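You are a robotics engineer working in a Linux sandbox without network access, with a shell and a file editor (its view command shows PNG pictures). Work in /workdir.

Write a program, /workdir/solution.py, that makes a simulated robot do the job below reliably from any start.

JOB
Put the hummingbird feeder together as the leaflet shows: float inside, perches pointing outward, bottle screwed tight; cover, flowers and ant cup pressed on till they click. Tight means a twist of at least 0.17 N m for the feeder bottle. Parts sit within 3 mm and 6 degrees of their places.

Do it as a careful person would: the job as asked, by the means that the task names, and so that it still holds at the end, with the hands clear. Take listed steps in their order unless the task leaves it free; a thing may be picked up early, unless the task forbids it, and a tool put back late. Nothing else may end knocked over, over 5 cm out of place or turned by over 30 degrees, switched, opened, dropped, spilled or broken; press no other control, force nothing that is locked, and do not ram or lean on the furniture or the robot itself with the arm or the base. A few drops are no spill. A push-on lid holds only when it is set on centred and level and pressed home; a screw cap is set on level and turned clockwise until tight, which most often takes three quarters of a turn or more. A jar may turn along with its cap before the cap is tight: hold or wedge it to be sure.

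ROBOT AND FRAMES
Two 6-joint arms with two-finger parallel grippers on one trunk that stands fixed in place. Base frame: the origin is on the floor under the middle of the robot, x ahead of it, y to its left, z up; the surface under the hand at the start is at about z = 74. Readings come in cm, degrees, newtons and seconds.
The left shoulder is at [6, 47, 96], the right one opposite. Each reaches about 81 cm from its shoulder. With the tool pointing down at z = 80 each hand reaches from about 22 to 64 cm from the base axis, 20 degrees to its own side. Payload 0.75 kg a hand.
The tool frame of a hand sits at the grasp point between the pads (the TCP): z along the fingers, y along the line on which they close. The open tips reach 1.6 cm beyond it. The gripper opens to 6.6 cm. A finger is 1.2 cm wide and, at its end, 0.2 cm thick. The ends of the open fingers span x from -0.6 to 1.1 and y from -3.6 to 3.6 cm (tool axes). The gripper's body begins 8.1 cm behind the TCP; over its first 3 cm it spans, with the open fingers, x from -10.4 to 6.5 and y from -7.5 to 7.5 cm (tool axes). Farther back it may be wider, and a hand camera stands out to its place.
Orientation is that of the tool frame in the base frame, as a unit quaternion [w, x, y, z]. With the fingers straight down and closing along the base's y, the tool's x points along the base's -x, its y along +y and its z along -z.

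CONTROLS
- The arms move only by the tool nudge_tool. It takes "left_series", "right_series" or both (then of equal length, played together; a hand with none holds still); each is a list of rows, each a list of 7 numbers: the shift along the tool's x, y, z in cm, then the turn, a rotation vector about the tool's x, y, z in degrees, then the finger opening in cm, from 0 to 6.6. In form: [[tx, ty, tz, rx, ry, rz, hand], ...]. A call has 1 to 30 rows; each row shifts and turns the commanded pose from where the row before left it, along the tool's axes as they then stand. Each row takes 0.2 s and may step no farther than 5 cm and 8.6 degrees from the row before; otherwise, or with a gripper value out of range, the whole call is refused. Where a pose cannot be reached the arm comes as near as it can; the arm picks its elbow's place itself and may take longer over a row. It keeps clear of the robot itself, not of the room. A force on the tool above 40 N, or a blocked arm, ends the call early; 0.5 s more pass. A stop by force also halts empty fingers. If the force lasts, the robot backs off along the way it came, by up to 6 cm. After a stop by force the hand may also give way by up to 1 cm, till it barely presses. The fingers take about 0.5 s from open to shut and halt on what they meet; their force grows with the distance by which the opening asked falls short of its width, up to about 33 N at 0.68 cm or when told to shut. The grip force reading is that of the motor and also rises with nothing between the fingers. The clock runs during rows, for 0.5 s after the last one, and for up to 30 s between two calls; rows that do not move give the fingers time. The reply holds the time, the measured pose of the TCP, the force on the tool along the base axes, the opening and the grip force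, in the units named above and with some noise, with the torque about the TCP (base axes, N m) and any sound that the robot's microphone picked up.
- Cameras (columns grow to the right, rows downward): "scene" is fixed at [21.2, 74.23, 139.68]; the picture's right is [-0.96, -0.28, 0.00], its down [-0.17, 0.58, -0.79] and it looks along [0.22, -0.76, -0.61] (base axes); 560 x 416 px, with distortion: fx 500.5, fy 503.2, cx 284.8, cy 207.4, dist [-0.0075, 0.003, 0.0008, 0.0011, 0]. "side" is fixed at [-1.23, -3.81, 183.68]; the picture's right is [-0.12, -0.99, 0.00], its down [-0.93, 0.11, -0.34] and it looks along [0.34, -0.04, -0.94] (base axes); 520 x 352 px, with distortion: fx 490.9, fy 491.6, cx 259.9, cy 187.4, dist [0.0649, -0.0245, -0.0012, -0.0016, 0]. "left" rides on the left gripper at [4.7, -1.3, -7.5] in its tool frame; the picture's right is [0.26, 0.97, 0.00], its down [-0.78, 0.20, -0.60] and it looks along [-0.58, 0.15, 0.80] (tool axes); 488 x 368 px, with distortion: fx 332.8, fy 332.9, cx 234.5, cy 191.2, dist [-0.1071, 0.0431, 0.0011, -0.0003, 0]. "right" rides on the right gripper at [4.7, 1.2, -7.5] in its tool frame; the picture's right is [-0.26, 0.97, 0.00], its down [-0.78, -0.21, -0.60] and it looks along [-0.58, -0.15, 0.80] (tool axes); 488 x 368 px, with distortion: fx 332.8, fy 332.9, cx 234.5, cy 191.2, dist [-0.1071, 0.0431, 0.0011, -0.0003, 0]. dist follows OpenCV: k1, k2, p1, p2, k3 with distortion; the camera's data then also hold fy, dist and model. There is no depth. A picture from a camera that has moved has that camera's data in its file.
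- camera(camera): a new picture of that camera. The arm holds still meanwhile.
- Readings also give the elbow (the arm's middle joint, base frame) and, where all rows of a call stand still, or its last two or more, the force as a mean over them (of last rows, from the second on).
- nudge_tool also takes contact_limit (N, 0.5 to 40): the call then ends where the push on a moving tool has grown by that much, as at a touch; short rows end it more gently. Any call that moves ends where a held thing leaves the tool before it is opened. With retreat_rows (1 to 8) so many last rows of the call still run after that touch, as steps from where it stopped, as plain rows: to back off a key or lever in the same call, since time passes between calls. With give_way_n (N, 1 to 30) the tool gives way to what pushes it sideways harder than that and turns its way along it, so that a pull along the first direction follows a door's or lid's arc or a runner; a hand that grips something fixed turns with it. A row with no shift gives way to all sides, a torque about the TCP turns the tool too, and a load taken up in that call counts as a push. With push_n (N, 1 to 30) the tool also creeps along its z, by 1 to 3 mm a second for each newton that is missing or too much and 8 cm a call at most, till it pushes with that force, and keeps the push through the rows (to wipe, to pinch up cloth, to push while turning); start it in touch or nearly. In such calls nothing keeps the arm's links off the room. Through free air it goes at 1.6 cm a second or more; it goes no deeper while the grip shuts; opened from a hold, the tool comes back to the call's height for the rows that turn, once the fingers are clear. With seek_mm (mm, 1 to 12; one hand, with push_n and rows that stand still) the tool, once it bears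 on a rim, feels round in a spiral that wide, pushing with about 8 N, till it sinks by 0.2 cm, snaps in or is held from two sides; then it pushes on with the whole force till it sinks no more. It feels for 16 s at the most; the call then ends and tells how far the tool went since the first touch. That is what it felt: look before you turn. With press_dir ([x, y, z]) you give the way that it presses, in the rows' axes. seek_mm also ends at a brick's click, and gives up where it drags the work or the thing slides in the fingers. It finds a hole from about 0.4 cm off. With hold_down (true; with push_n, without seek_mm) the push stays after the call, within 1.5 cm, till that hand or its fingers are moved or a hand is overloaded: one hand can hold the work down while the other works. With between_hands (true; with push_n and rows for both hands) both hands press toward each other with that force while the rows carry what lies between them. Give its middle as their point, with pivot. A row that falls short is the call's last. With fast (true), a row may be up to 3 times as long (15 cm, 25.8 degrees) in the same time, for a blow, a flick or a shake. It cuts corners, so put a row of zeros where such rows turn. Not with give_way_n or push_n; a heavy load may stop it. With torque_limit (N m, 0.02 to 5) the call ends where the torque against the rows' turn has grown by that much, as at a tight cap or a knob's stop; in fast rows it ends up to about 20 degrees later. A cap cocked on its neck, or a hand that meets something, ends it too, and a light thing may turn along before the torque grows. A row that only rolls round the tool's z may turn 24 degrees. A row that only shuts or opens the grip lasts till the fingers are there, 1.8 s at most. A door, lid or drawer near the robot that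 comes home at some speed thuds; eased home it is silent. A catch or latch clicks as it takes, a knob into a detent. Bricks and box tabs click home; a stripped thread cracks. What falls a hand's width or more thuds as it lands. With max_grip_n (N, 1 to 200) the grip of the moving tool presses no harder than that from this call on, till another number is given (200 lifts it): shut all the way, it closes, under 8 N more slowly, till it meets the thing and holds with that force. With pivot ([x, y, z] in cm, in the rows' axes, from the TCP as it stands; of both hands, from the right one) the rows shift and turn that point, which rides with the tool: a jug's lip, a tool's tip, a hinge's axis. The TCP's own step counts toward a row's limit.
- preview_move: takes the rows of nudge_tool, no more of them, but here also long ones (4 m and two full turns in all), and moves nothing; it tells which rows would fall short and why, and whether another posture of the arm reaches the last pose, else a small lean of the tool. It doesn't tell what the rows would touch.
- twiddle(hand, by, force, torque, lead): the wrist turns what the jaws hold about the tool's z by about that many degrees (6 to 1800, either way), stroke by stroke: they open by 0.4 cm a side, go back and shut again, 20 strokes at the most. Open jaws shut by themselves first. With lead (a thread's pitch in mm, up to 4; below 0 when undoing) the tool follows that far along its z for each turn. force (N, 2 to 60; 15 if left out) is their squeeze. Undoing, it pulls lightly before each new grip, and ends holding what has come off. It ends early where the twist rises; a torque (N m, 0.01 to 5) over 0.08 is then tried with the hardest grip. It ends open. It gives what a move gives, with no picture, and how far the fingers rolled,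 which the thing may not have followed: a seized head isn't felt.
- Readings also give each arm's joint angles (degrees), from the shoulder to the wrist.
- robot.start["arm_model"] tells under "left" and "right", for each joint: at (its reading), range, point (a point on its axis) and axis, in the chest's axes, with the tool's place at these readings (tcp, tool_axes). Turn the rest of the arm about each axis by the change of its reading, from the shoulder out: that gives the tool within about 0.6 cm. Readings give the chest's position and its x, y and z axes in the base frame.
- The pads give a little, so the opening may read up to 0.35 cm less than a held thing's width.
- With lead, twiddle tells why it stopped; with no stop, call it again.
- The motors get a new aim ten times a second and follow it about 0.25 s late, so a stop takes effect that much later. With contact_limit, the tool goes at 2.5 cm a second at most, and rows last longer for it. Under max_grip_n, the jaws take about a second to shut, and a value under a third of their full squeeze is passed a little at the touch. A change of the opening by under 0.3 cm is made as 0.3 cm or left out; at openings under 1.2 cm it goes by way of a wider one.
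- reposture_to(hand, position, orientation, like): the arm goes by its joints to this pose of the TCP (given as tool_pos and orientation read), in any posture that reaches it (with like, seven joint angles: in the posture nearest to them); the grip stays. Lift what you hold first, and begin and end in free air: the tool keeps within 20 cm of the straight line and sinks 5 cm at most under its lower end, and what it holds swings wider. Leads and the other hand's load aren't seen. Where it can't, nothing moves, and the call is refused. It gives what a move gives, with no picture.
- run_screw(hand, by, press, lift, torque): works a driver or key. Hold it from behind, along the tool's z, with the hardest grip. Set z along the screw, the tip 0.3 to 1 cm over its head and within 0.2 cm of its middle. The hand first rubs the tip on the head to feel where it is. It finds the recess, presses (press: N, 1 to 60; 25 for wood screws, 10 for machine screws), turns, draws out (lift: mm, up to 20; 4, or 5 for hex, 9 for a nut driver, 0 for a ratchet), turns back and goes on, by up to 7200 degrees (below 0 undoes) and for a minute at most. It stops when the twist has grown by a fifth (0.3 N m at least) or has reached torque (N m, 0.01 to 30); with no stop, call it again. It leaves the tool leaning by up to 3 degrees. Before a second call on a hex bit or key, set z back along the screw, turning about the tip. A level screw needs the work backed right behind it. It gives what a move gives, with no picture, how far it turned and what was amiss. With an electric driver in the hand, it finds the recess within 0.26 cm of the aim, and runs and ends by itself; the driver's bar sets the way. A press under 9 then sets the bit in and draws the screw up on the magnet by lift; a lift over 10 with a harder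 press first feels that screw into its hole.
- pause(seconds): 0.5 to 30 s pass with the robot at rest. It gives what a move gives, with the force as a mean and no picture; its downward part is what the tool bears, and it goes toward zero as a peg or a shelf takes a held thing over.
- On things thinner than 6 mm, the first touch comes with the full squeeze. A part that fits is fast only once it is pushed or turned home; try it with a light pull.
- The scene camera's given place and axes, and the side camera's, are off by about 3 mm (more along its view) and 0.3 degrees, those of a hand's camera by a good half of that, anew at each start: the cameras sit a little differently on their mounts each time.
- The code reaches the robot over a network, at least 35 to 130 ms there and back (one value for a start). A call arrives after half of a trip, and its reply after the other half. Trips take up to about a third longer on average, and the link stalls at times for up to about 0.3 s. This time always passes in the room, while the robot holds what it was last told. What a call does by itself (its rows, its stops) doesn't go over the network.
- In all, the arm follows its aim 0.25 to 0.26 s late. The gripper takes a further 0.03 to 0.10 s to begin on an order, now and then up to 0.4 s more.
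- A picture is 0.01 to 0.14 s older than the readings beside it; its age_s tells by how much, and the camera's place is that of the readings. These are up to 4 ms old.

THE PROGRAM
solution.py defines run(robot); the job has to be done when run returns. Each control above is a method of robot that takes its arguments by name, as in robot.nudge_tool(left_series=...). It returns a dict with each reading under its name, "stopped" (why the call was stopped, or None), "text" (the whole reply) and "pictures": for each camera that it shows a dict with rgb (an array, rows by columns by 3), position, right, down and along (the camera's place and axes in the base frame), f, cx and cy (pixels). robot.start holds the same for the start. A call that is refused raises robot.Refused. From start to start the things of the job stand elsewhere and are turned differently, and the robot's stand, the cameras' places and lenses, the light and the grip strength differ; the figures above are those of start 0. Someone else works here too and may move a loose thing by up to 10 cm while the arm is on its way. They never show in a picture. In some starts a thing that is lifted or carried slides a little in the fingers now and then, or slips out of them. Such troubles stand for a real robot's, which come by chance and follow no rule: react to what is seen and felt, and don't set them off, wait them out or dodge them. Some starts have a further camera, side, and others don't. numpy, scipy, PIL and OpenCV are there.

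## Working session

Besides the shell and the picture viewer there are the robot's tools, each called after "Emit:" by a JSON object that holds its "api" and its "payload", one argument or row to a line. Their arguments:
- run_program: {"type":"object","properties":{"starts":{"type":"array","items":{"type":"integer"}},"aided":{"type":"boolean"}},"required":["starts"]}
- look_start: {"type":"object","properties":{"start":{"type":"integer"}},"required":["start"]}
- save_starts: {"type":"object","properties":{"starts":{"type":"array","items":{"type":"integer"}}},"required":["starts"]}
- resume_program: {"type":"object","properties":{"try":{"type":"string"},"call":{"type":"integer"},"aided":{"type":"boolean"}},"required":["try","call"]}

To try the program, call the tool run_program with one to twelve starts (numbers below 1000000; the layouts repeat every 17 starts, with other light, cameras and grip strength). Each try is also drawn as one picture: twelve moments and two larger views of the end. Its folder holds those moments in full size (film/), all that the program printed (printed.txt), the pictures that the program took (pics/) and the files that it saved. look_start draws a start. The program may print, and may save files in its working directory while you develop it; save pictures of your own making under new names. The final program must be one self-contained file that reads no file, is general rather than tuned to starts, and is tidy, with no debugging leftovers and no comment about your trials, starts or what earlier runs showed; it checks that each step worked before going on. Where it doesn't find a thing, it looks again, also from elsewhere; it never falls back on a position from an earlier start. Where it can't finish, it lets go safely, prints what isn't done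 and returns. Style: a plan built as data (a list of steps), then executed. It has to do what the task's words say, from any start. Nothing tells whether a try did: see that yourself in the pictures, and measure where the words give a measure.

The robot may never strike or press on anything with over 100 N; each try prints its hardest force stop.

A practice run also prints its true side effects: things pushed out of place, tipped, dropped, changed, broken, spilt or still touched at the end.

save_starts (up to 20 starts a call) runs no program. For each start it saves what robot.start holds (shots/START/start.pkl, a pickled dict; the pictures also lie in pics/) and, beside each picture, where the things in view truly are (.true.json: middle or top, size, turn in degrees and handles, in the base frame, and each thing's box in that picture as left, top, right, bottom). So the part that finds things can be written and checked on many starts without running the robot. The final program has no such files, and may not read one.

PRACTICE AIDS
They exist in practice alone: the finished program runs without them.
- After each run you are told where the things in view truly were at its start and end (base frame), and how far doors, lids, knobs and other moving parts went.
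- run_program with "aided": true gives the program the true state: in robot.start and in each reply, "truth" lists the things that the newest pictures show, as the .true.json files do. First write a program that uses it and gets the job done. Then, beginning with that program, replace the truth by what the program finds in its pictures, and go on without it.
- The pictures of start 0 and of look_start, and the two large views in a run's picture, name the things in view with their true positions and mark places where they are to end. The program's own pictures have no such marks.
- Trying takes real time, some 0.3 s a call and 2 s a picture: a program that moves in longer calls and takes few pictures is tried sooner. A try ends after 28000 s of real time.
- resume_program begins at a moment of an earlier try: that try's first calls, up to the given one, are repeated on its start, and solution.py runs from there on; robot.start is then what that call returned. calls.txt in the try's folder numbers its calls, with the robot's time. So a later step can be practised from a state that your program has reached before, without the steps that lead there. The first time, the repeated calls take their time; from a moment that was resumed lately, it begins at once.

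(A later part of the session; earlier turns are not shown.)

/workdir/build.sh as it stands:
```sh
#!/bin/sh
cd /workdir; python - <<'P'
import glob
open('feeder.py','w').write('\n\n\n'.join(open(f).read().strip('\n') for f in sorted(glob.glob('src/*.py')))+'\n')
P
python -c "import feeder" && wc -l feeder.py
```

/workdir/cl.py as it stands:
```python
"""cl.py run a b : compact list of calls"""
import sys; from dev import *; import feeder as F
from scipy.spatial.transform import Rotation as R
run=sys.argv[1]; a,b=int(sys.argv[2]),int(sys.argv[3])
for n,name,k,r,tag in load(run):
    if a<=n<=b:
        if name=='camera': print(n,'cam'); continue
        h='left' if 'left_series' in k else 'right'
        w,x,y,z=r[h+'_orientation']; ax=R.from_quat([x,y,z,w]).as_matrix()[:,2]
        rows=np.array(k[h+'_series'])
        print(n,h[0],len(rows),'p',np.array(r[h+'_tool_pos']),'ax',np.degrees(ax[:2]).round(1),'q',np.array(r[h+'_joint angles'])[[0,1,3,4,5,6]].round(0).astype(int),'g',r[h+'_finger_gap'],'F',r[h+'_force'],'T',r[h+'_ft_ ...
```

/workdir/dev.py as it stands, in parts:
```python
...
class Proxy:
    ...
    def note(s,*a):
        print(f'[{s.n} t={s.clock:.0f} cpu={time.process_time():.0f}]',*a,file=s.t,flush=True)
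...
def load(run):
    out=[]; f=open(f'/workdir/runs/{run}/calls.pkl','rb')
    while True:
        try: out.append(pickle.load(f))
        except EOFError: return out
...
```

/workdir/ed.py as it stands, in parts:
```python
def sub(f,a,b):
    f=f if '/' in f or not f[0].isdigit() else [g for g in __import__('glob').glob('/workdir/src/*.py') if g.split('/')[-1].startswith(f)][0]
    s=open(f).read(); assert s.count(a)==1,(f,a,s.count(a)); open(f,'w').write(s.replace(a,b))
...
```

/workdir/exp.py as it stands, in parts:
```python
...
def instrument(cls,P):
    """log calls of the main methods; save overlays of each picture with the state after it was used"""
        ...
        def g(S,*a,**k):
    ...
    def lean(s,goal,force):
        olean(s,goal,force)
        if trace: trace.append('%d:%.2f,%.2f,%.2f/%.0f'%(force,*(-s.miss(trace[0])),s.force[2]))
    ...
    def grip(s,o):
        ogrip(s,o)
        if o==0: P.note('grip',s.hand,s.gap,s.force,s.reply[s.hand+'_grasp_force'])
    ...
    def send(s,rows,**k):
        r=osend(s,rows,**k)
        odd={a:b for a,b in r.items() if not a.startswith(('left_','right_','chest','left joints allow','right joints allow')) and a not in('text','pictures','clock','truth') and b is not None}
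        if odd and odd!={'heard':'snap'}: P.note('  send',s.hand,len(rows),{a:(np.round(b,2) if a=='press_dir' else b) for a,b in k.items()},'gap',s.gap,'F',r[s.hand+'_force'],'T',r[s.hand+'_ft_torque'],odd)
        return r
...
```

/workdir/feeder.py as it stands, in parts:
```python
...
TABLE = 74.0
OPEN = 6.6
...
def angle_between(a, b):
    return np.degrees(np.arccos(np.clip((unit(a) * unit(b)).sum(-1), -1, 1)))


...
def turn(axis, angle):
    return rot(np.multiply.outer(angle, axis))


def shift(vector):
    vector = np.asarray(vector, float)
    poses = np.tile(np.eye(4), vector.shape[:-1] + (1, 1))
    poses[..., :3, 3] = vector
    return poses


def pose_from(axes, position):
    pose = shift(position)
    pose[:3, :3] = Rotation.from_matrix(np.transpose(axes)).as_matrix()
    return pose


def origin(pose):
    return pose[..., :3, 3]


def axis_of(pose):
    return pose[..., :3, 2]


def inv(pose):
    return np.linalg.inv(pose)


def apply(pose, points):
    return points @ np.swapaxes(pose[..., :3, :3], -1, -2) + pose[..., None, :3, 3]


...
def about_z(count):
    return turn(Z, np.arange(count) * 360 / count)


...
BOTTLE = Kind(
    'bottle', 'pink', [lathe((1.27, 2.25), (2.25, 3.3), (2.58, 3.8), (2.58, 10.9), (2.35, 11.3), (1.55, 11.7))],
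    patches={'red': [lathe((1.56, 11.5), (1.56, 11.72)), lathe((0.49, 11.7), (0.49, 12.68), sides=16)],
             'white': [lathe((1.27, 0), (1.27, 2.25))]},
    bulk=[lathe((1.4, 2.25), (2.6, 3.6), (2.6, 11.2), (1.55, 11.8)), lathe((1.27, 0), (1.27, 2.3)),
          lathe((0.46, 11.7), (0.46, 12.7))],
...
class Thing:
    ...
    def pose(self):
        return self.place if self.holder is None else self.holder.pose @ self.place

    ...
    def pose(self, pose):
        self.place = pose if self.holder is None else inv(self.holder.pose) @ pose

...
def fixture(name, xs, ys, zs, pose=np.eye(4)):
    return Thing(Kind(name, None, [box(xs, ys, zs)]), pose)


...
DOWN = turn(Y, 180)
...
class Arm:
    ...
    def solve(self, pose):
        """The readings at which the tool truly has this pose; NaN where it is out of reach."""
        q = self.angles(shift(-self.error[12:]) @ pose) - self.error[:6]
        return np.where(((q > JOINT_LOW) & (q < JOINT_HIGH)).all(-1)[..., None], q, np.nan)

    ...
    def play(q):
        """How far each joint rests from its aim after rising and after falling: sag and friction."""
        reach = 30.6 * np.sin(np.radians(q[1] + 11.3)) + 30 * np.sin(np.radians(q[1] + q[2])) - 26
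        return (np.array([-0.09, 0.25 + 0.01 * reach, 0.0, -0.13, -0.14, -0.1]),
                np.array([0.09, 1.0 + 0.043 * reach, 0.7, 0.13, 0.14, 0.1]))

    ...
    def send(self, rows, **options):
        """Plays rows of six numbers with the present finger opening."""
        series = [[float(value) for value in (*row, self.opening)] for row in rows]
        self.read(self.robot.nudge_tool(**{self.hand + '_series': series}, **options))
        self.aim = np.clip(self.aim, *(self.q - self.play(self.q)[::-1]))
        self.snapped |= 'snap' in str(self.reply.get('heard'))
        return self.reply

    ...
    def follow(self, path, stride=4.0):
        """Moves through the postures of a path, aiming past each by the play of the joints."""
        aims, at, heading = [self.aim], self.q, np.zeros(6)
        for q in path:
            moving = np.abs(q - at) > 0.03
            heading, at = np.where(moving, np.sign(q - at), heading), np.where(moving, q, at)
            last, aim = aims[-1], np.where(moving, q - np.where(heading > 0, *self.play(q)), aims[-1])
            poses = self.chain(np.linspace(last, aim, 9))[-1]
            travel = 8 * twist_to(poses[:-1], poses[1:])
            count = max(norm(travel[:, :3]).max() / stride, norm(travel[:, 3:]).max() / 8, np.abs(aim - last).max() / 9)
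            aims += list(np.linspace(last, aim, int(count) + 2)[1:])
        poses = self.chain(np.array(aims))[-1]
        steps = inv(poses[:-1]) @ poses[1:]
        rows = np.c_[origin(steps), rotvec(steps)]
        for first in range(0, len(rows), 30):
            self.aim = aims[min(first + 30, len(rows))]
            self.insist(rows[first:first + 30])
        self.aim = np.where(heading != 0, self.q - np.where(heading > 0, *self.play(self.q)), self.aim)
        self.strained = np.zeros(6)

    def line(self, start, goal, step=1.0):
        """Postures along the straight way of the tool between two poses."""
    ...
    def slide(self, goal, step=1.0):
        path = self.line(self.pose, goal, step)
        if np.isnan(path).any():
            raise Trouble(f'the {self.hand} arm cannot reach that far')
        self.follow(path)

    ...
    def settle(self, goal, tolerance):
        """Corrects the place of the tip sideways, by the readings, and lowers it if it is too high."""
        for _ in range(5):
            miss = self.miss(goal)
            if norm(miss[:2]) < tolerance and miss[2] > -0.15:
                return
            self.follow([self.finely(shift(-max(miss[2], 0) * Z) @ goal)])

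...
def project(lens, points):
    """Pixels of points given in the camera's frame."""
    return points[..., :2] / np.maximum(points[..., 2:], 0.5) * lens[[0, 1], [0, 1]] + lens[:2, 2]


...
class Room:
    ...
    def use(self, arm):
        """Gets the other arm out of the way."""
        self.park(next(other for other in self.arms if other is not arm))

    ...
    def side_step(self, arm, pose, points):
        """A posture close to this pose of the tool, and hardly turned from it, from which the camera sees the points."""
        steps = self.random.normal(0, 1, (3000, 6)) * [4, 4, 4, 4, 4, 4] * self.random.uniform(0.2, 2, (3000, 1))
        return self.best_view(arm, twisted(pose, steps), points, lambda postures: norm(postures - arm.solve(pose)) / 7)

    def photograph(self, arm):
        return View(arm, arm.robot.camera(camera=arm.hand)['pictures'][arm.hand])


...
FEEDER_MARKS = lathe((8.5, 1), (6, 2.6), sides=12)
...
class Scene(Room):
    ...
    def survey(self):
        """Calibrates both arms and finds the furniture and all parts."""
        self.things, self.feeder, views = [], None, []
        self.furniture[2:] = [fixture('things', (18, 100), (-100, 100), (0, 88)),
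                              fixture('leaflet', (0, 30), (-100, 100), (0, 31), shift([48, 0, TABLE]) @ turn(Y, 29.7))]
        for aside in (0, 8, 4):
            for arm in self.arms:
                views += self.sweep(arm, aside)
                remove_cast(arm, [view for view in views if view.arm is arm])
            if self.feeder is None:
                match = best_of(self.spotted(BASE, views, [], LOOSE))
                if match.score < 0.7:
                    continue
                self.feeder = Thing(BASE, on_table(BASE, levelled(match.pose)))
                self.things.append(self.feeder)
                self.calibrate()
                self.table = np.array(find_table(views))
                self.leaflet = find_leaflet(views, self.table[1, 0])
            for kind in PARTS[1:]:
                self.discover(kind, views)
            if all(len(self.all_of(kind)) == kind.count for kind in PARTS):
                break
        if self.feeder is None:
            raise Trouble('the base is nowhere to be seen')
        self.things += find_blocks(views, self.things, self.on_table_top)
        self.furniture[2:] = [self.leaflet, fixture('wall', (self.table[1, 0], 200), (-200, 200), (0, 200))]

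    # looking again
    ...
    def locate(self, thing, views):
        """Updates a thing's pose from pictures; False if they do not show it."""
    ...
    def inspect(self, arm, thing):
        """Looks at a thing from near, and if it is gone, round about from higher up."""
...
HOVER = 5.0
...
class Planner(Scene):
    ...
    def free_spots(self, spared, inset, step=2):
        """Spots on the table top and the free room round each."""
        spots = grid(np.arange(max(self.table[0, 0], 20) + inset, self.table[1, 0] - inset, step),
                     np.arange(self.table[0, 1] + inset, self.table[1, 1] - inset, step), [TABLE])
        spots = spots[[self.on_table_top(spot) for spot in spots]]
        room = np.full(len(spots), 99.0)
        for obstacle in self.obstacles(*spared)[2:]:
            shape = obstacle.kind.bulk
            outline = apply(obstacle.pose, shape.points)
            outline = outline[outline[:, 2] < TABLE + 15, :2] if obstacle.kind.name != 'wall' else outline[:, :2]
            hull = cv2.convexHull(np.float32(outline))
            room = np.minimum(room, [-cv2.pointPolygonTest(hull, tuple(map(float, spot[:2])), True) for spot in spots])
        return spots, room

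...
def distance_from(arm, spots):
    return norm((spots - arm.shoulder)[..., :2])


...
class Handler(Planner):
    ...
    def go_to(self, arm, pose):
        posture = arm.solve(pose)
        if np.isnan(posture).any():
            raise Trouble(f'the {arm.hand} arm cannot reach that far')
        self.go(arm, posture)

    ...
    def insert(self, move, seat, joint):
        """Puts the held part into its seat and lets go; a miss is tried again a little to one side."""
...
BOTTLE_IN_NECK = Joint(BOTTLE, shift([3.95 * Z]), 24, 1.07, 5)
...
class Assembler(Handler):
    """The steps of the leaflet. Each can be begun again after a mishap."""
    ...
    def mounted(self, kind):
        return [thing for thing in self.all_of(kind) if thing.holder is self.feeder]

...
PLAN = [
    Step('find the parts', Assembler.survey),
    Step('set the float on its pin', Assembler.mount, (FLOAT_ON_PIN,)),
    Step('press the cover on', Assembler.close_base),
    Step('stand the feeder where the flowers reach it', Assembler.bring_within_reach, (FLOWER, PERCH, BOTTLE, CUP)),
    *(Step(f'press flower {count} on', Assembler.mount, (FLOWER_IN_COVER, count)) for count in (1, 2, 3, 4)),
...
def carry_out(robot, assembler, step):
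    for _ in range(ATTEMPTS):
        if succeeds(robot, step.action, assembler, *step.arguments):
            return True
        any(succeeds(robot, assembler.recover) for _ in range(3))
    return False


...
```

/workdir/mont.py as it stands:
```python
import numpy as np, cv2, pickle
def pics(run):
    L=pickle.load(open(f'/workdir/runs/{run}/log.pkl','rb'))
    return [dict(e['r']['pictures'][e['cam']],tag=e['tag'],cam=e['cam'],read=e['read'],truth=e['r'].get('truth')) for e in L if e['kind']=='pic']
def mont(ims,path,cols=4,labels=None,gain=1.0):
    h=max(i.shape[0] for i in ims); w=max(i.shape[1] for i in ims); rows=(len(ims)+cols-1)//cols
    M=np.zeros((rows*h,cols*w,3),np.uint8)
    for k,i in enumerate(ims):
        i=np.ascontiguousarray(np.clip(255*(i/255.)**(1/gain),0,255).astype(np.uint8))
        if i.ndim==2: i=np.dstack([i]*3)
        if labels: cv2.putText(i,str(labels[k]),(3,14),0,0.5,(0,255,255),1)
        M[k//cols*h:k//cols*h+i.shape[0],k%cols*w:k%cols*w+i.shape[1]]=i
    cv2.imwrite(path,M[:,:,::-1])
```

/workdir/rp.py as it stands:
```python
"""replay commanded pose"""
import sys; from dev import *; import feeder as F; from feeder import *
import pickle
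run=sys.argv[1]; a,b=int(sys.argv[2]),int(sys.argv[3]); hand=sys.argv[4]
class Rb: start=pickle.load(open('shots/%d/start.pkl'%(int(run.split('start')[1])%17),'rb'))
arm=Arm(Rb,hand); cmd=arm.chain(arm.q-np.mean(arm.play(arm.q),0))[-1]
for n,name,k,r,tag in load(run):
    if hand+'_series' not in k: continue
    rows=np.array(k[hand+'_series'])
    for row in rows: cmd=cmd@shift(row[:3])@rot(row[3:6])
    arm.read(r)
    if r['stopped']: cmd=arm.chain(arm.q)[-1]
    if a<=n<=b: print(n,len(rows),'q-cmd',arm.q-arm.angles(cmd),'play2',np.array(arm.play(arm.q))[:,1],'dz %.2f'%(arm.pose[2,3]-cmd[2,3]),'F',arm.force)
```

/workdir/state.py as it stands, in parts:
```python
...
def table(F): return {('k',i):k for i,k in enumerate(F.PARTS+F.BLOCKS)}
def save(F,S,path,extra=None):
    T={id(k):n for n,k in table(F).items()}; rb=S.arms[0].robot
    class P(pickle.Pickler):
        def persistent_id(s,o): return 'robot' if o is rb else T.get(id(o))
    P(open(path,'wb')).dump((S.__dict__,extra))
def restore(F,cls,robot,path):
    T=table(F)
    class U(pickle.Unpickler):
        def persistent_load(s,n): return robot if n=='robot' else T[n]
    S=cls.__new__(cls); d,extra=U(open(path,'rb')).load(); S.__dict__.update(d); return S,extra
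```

View /workdir/runs/016_start6/film.png

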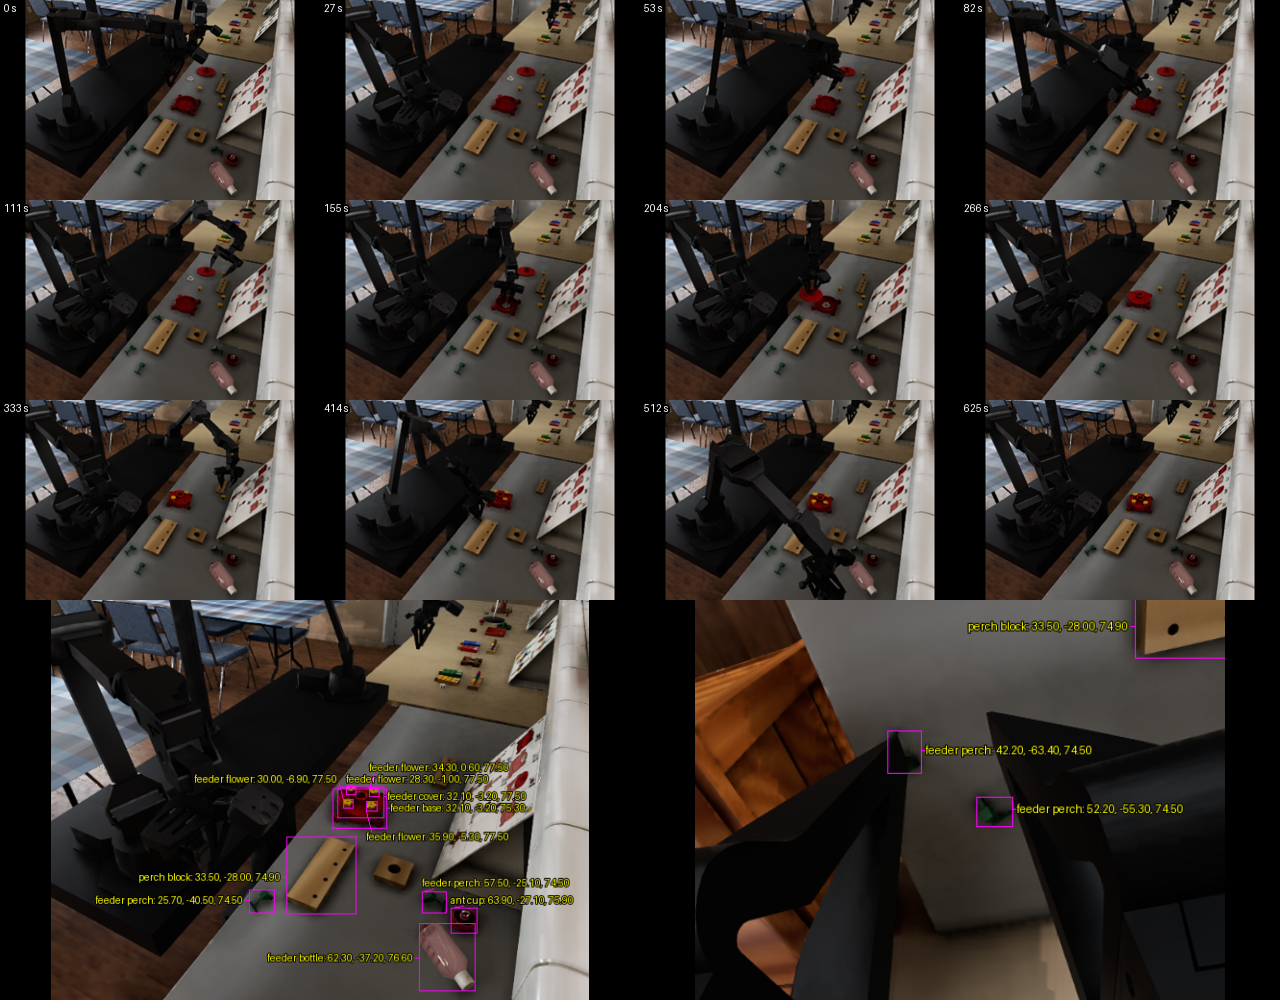

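```bash
cd /workdir; python - <<'E'
import pickle,numpy as np
np.set_printoptions(precision=1,suppress=True)
for s in range(17):
    st=pickle.load(open(f'shots/{s}/start.pkl','rb')); print(s,{c:np.array(p['position']) for c,p in st['pictures'].items() if c in('scene','side')})
from dev import *
for n,name,k,r,tag in load('016_start6'):
    if n in(409,410): print({a:b for a,b in r.items() if not a.startswith(('left','chest','text'))})
E
```

```text
0 {'scene': array([ 21.2,  74.2, 139.7]), 'side': array([ -1.2,  -3.8, 183.7])}
1 {'scene': array([-22.5, -43.2, 141.9]), 'side': array([ 43.9,   2.8, 219.3])}
2 {'scene': array([-29. ,  68.1, 190.3]), 'side': array([ 50.3,   1.6, 188.1])}
3 {'scene': array([-20.6, -65.2, 182.5]), 'side': array([ 14.3,   0.5, 183.9])}
4 {'scene': array([ 70. ,  93.4, 176.2]), 'side': array([ 10.3,  29.2, 181.4])}
5 {'scene': array([ 23.2,  65.7, 158.5]), 'side': array([  5.2,  22.3, 212.2])}
6 {'scene': array([ 60.8, -82.7, 141.5]), 'side': array([ -1.8,  13.9, 216.7])}
7 {'scene': array([ 55.8,  83.8, 141.8]), 'side': array([ 13.4, -10.6, 178.4])}
8 {'scene': array([ 77.4,  95.9, 233.7]), 'side': array([ 15.4,  -6.7, 189.5])}
9 {'scene': array([-11.6, -21.3, 159.6]), 'side': array([ 46.1,  42.8, 181.3])}
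10 {'scene': array([ -4.1, -10.5, 213.5]), 'side': array([ 55.3,  26.4, 181. ])}
11 {'scene': array([ 13.5,  84.7, 141.4]), 'side': array([ 49.5,   2.5, 186.2])}
12 {'scene': array([ 13.9, -72.1, 143.1]), 'side': array([ 55.1,   4.7, 188.1])}
13 {'scene': array([-14.9,  68.6, 191.2]), 'side': array([  9.3,   7.6, 181.8])}
14 {'scene': array([ 65.2, -59.5, 159.8]), 'side': array([  0.8,  26.4, 183.5])}
15 {'scene': array([ 62.2, -59.7, 156.1]), 'side': array([  5.1,  12.6, 187.3])}
16 {'scene': array([  59.6, -101.3,  156.9]), 'side': array([-27.5, -93.2, 215.2])}
{'stopped': 'stopped in row 9 (right hand): the force on the tool passed its limit at 44 N (the readings are from after the stop); the commanded pose is now the measured one', 'clock': 555.4, 'right_tool_pos': [50.53, -64.03, 85.59], 'right_orientation': [-0.039, 0.856, 0.495, 0.139], 'right_force': [-2.7, 1.6, -0.5], 'right_mean force': [-2.84, -18.33, 35.67], 'right_ft_torque': [-0.01, -0.08, -0.01], 'right_finger_gap': 2.59, 'right_grasp_force': 0.0, 'right_joint angles': [-27.6, 28.7, 0.0, 90.8, 19.1, 57.2, 82.3], 'right_elbow': [23.4, -56.12, 119.5], "right joints allow a turn about the tool's z of": [90.0, -250.0], 'stops so far': '1, the hardest at 44 N', 'stopped in row 9 (right hand)': 'the force on the tool passed its limit at 44 N (the readings are from after the stop); the commanded pose is now the measured one', 'pictures': {}}
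{'stopped': 'stopped in row 6 (right hand): the force on the tool passed its limit at 40 N (the readings are from after the stop); the commanded pose is now the measured one', 'clock': 557.8, 'right_tool_pos': [51.36, -63.68, 85.54], 'right_orientation': [-0.033, 0.866, 0.475, 0.152], 'right_force': [-1.1, 1.4, 0.6], 'right_ft_torque': [-0.22, -0.02, -0.07], 'right_finger_gap': 2.59, 'right_grasp_force': 0.1, 'right_joint angles': [-26.9, 28.7, 0.0, 91.0, 20.3, 55.1, 84.6], 'right_elbow': [23.52, -55.91, 119.42], "right joints allow a turn about the tool's z of": [90.0, -260.0], 'stops so far': '2, the hardest at 44 N', 'stopped in row 6 (right hand)': 'the force on the tool passed its limit at 40 N (the readings are from after the stop); the commanded pose is now the measured one', 'pictures': {}}
```

```bash
cd /workdir; python - <<'E'
import cv2,numpy as np
from mont import mont
ims=[cv2.imread(f'shots/{s}/pics/000_{c}.png')[...,::-1] for s,c in ((0,'scene'),(2,'scene'),(8,'scene'))]
mont(ims,'view/a.png',3,['0','2','8'])
from dev import *; import feeder as F, state
for r in('016_start6','016_start13'):
    S,_=state.restore(F,F.Assembler,None,f'runs/{r}/state_69.pkl'); print(S.table, S.leaflet.pose[:3,3])
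E
```

```text
[[ 22.4 -69.6]
 [ 77.6  66.4]] [56.8  1.6 74. ]
[[ 17.2 -64.4]
 [ 71.2  71.6]] [52.4  4.4 74. ]
```

View /workdir/view/a.png

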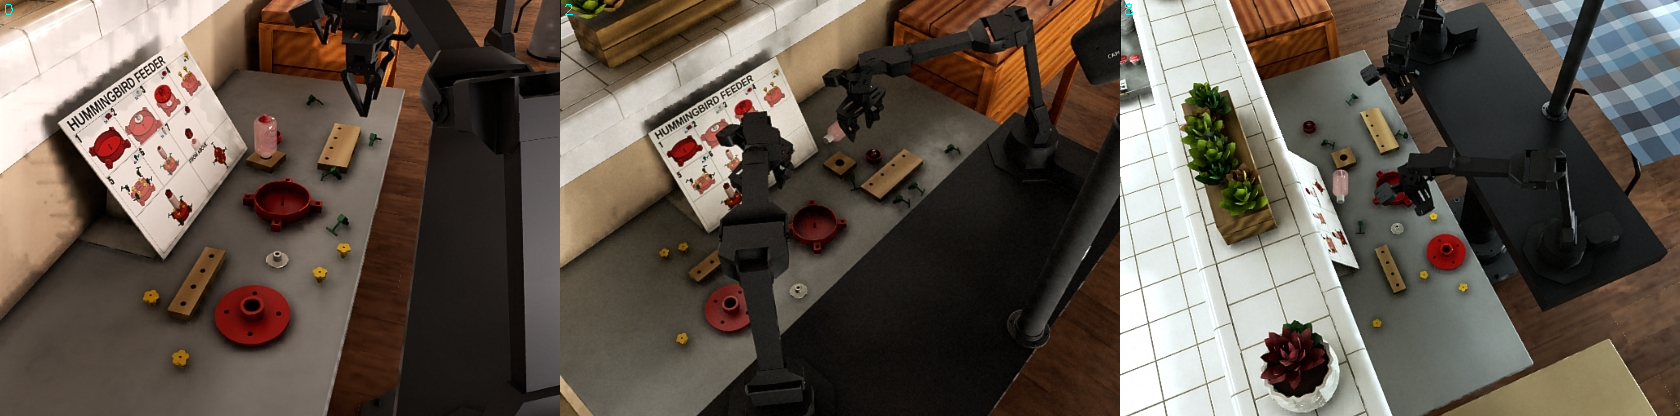

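```bash
cd /workdir; python - <<'E'
import cv2,numpy as np,pickle
from mont import mont
from feeder import *
# draw candidate lines: table outline from s13's own measurement, in scene+side of 13, and s6
ims=[]
for s,tab in((13,[[17.2,-64.4],[71.2,71.6]]),(6,[[22.4,-69.6],[77.6,66.4]])):
    st=pickle.load(open(f'shots/{s}/start.pkl','rb')); tab=np.array(tab)
    for c in('scene','side'):
        p=st['pictures'][c]; im=np.uint8(255*(p['rgb']/255.)**.7).copy(); T=pose_from([p['right'],p['down'],p['along']],p['position']); K=np.array([[p['f'],0,p['cx']],[0,p['fy'],p['cy']],[0,0,1]])
        def line(a,b,col):
            for q in project(K,apply(inv(T),np.linspace(a,b,90))): 
                if abs(q).max()<2000: cv2.circle(im,(int(q[0]),int(q[1])),0,col,-1)
        x1=tab[1,0]; y0=tab[0,1]
        line([x1,-70,74],[x1,70,74],(0,255,0)); line([tab[0,0],y0,74],[x1,y0,74],(0,255,0))
        for z,col in((100,(255,0,0)),(110,(0,0,255))): line([x1,-70,z],[x1,70,z],col)
        line([30,y0-3,90],[x1,y0-3,90],(255,0,255))
        ims.append(im)
mont([cv2.resize(i,(700,int(700*i.shape[0]/i.shape[1]))) for i in ims],'view/a.png',2,['13','13','6','6'])
E
```

```text
(no output)
```

View /workdir/view/a.png

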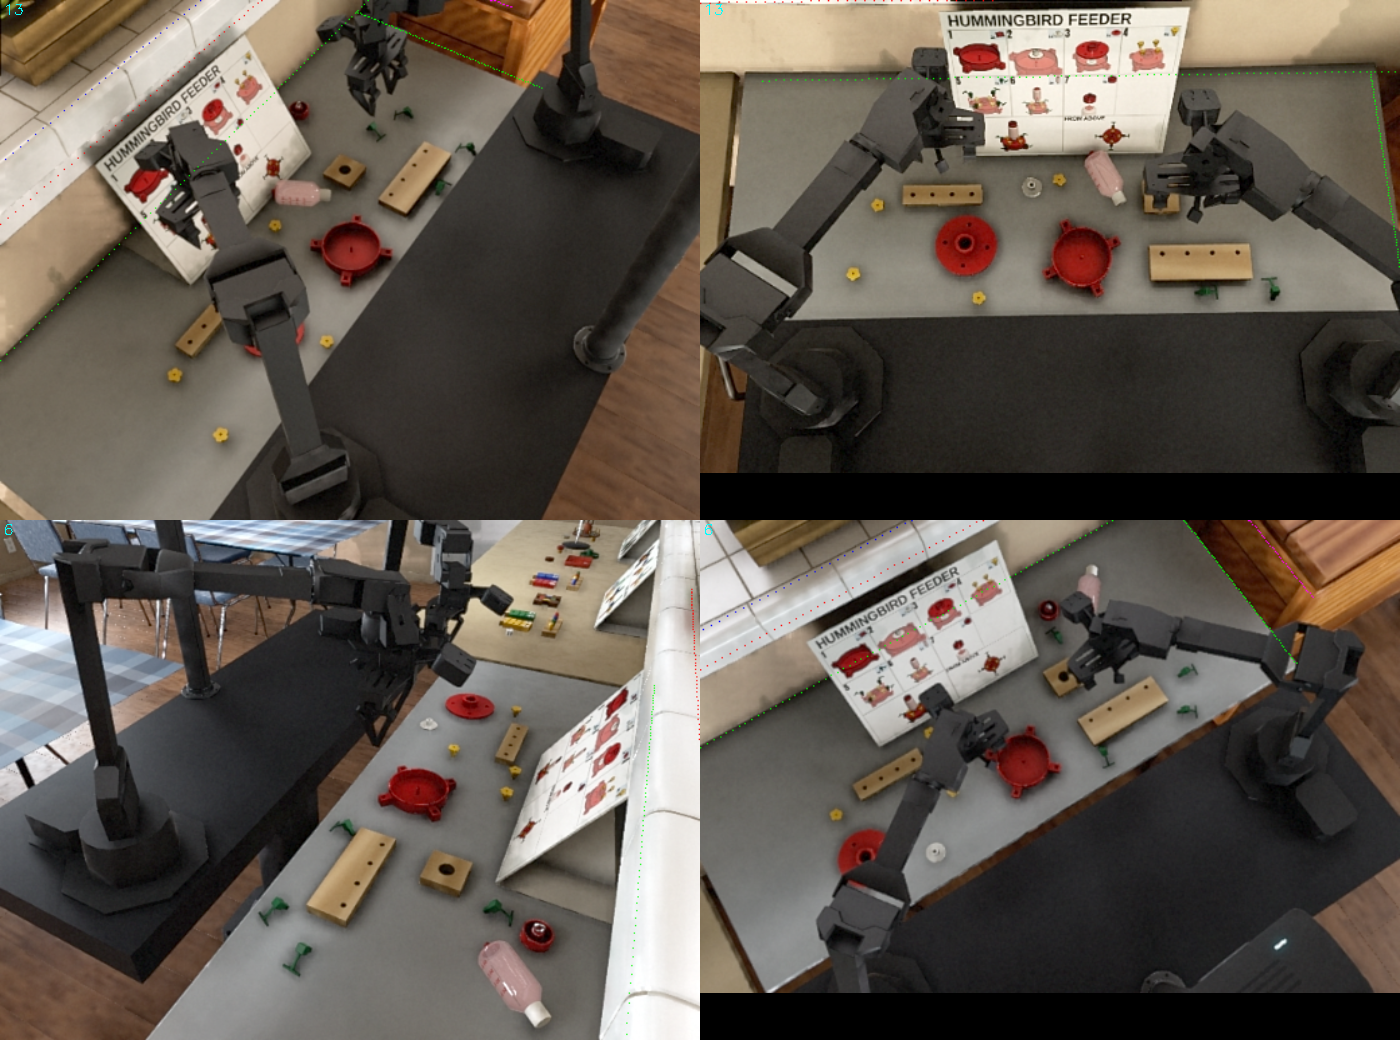

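```bash
cd /workdir
for r in runs/006_* runs/016_* runs/004_* runs/007_*; do a=$(ls -tr $r/pics/*.png | sed -n 5p); b=$(ls -t $r/pics/*.png | head -1); echo $r $(date -r $a +%T) $(date -r $b +%T) $(date -r $r/calls.pkl +%T 2>/dev/null) $(ls $r/pics/*.png | wc -l) $(tail -1 $r/calls.txt); done; ls -tr --time-style=full-iso -l runs/016_start13/state_*.pkl runs/016_start6/state_*.pkl | awk '{print $7,$9}' | cut -c1-8,19- | tr '\n' ' '; nproc; uptime
```

```text
runs/006_start0 00:00:00 00:00:00 18:42:37 54 107 178.7 s camera
runs/006_start1 00:00:00 00:00:00 18:42:46 54 106 159.4 s camera
runs/006_start11 00:00:00 00:00:00 18:42:47 54 106 163.0 s camera
runs/006_start12 00:00:00 00:00:00 18:43:35 54 108 176.2 s camera
runs/006_start15 00:00:00 00:00:00 18:42:57 53 105 172.3 s camera
runs/006_start16 00:00:00 00:00:00 18:43:55 54 106 175.8 s camera
runs/006_start5 00:00:00 00:00:00 18:42:51 54 107 175.9 s camera
runs/006_start7 00:00:00 00:00:00 18:42:25 54 106 174.4 s camera
runs/006_start8 00:00:00 00:00:00 18:42:24 54 107 168.6 s camera
runs/006_start9 00:00:00 00:00:00 18:43:00 54 107 172.5 s camera
runs/016_start13 00:00:00 00:00:00 20:54:03 134 937 1074.7 s nudge_tool
runs/016_start6 00:00:00 00:00:00 20:33:48 121 457 625.4 s nudge_tool
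runs/004_start13 00:00:00 00:00:00 95 199 200.2 s nudge_tool
runs/004_start2 00:00:00 4
runs/007_start13 00:00:00 00:00:00 19:16:04 43 100 160.6 s nudge_tool
runs/007_start6 00:00:00 00:00:00 19:18:02 49 121 204.2 s camera
20:15:41 runs/016_start13/state_0.pkl 20:15:41 runs/016_start6/state_0.pkl 20:18:29 runs/016_start6/state_69.pkl 20:18:34 runs/016_start13/state_69.pkl 20:19:29 runs/016_start13/state_99.pkl 20:19:31 runs/016_start6/state_98.pkl 20:20:37 runs/016_start13/state_132.pkl 20:21:32 runs/016_start6/state_142.pkl 20:21:47 runs/016_start13/state_164.pkl 20:22:23 runs/016_start6/state_159.pkl 20:22:55 runs/016_start13/state_193.pkl 20:23:35 runs/016_start6/state_186.pkl 20:24:02 runs/016_start13/state_222.pkl 20:24:37 runs/016_start6/state_213.pkl 20:25:12 runs/016_start13/state_253.pkl 20:25:52 runs/016_start6/state_251.pkl 20:26:57 runs/016_start6/state_278.pkl 20:28:22 runs/016_start13/state_337.pkl 20:31:17 runs/016_start13/state_416.pkl 20:32:21 runs/016_start13/state_444.pkl 20:33:23 runs/016_start13/state_481.pkl 20:35:23 runs/016_start13/state_532.pkl 2
 21:00:55 up  3:18,  0 users,  load average: 0.03, 0.03, 0.00date: +%T: No such file or directory
tail: cannot open 'runs/004_start2/calls.txt' for reading: No such file or directory
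```

```bash
cd /workdir; ls -l --time-style=full-iso runs/005_*/ runs/006_start0/ | awk '{print $7,$9}' | cut -c1-8,19- | head -30; stat -c '%w %n' runs/006_start*/calls.pkl runs/006_start0 2>/dev/null | cut -c12-19,36-
```

```text
 
 
00:00:00 calls.txt
18:15:22 film
00:00:00 film.png
18:15:08 log.pkl
18:11:39 pics
18:14:37 printed.txt
18:11:39 solution.py
 
 
 
00:00:00 calls.txt
18:15:26 film
00:00:00 film.png
18:15:12 log.pkl
18:11:42 pics
18:14:41 printed.txt
18:11:42 solution.py
 
 
 
00:00:00 calls.txt
18:15:21 film
00:00:00 film.png
18:15:08 log.pkl
18:11:42 pics
18:14:37 printed.txt
18:11:42 solution.py
 
18:37:54 runs/006_start0/calls.pkl
18:38:39 runs/006_start1/calls.pkl
18:38:34 runs/006_start11/calls.pkl
18:39:24 runs/006_start12/calls.pkl
18:38:35 runs/006_start15/calls.pkl
18:39:24 runs/006_start16/calls.pkl
18:38:32 runs/006_start5/calls.pkl
18:37:54 runs/006_start7/calls.pkl
18:37:54 runs/006_start8/calls.pkl
18:37:54 runs/006_start9/calls.pkl
18:37:52 runs/006_start0
```

```bash
cd /workdir; cat ed.py; python - <<'E'
from ed import *
sub('60',"""        self.furniture[2:] = [self.leaflet, fixture('wall', (self.table[1, 0], 200), (-200, 200), (0, 200))]
""","""        (_, right), (far, left) = self.table
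        self.furniture[2:] = [self.leaflet, fixture('wall', (far, 200), (-200, 200), (0, 200)),
                              fixture('ledge', (far - 7, 200), (-200, 200), (96, 200)),
                              fixture('neighbour', (0, 200), (-200, right), (0, 92)),
                              fixture('neighbour', (0, 200), (left, 200), (0, 92))]
""")
sub('70',"""            shape = obstacle.kind.bulk
            outline = apply(obstacle.pose, shape.points)
            outline = outline[outline[:, 2] < TABLE + 15, :2] if obstacle.kind.name != 'wall' else outline[:, :2]
            hull = cv2.convexHull(np.float32(outline))
""","""            hull = cv2.convexHull(np.float32(apply(obstacle.pose, obstacle.kind.bulk.points)[:, :2]))
""")
sub('20',"""        self.aim = np.clip(self.aim, *(self.q - self.play(self.q)[::-1]))
""","""        self.aim = np.clip(self.aim, *(self.q + self.strained - self.play(self.q)[::-1]))
""")
sub('20',"""        for first in range(0, len(rows), 30):
""","""        self.strained = np.zeros(6)
        for first in range(0, len(rows), 30):
""")
sub('20',"""self.q - np.where(heading > 0, *self.play(self.q)), self.aim)
        self.strained = np.zeros(6)
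""","""self.q - np.where(heading > 0, *self.play(self.q)), self.aim)
""")
E
sed -i "s/if a not in('text','pictures','clock','truth')/XX/; s/a not in('text','pictures','clock','truth')/a not in('text','pictures','clock','truth','stops so far') and not a.startswith('stopped in')/" exp.py
./build.sh
cat > e1.py <<'E'
from exp import *
def go(robot):
    P=Proxy(robot); instrument(Assembler,P); S=Assembler(P); F.print=lambda *a:P.note('PRINT',*a)
    me=int(os.getcwd().split('start')[1])
    try:
        for i in (0,1,2,13):
            P.note('STEP',i)
            if not carry_out(P,S,PLAN[i]): P.note('FAILED'); return
        state.save(F,S,f'state_{P.n}.pkl',14); P.note('READY')
        test(P,S,me)
    except Exception: P.note(traceback.format_exc()); print('CRASH')
def test(P,S,me):
    feeder,bottle=S.feeder,S.mounted(BOTTLE)[0]
    arm=min(S.arms,key=lambda a:distance_from(a,feeder.centre)); S.use(arm); arm.opening=arm.gap=OPEN; arm.tip=np.zeros(3)
    def grasp(h):
        tools=bottle.pose@shift(h*Z)@about_z(72)@DOWN
        return tools[np.nan_to_num(np.abs(arm.solve(tools)[:,5]+158),nan=999).argmin()]
    def say(*a): P.note('EXP',*a,'F',arm.force,'T',arm.torque,'p',origin(arm.pose)-origin(feeder.pose),'tilt %.1f'%angle_between(axis_of(arm.pose),-Z),'q6 %.0f'%arm.q[5],'gap',arm.gap,arm.reply.get('heard') or '',(arm.reply['stopped'] or '')[:20])
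    def look():
        S.go(arm,S.side_step(arm,shift(HOVER*Z)@grasp(10.2),apply(feeder.pose,FEEDER_MARKS)))
        if not S.locate(feeder,[S.photograph(arm)]): S.inspect(arm,feeder)
    def grab(h,off=0):
        look(); S.go_to(arm,shift(HOVER*Z)@grasp(10.2)); g=grasp(h)@shift(off*X); arm.slide(g); arm.settle(g,.08); say('at'); arm.grip(0); say('gripped')
    def drop():
        arm.lean(arm.pose,0); arm.grip(OPEN); arm.slide(shift((feeder.pose[2,3]+19.5-arm.pose[2,3])*Z)@arm.pose)
    def roll(n,step=12,**k):
        r=arm.send(np.tile([0,0,0,0,0,step],(n,1)),**k); arm.aim[5]=arm.q[5]; return r
    def press(f):
        for x in np.arange(3,f+.1,3): arm.lean(arm.pose,x)
    def turns(h,push,off=0,chunks=6):
        grab(h,off); press(push); say('pressed',push)
        for _ in range(chunks):
            roll(4); say('roll'); S.screwed+=48
            if 'pop' in str(arm.reply.get('heard')): return True
        drop(); bottle.place=shift(-.3*min(S.screwed,900)/360*Z)@BOTTLE_IN_NECK.seats[0]
    def tilt(h,axis):
        grab(h); g=arm.pose; arm.slide(shift(.6*Z)@g@turn(axis,4)); say('tilted')
        arm.lean(shift(-.3*Z)@arm.pose,0); say('down')
        for f in range(2,27,2):
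            arm.lean(arm.pose,f); say('push',f)
            if 'pop' in str(arm.reply.get('heard')): return True
        drop()
    if me==3: tilt(10.2,X) or tilt(10.2,Y) or turns(10.2,15,.3)
    if me==9: turns(6,6) or tilt(6,X) or tilt(6,Y) or turns(6,15,.3)
    if me==14: turns(10.2,9,.25) or turns(10.2,12,.25) or turns(10.2,15,.25)
    if me==11: turns(6,9,.25) or turns(6,12,.25) or turns(6,15,.25)
    if me==0: turns(10.2,0) or turns(10.2,3) or turns(10.2,3) or turns(10.2,6,chunks=2) or tilt(10.2,X)
    if me==4: turns(6,0) or turns(6,3) or turns(6,3) or turns(6,6,chunks=2) or tilt(6,X)
    if arm.opening==0: drop()
    look()
E
cat > solution.py <<'E'
import sys; sys.path.insert(0,'/workdir')
from e1 import *
def run(robot): go(robot)
E
```

```text
def sub(f,a,b):
    f=f if '/' in f or not f[0].isdigit() else [g for g in __import__('glob').glob('/workdir/src/*.py') if g.split('/')[-1].startswith(f)][0]
    s=open(f).read(); assert s.count(a)==1,(f,a,s.count(a)); open(f,'w').write(s.replace(a,b))
def between(f,a,b,new):
    f=f if '/' in f or not f[0].isdigit() else [g for g in __import__('glob').glob('/workdir/src/*.py') if g.split('/')[-1].startswith(f)][0]
    s=open(f).read(); assert s.count(a)==1,(f,a,s.count(a)); i=s.index(a); j=s.index(b,i+1) if b else len(s); open(f,'w').write(s[:i]+new+s[j:])
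1859 feeder.py
```

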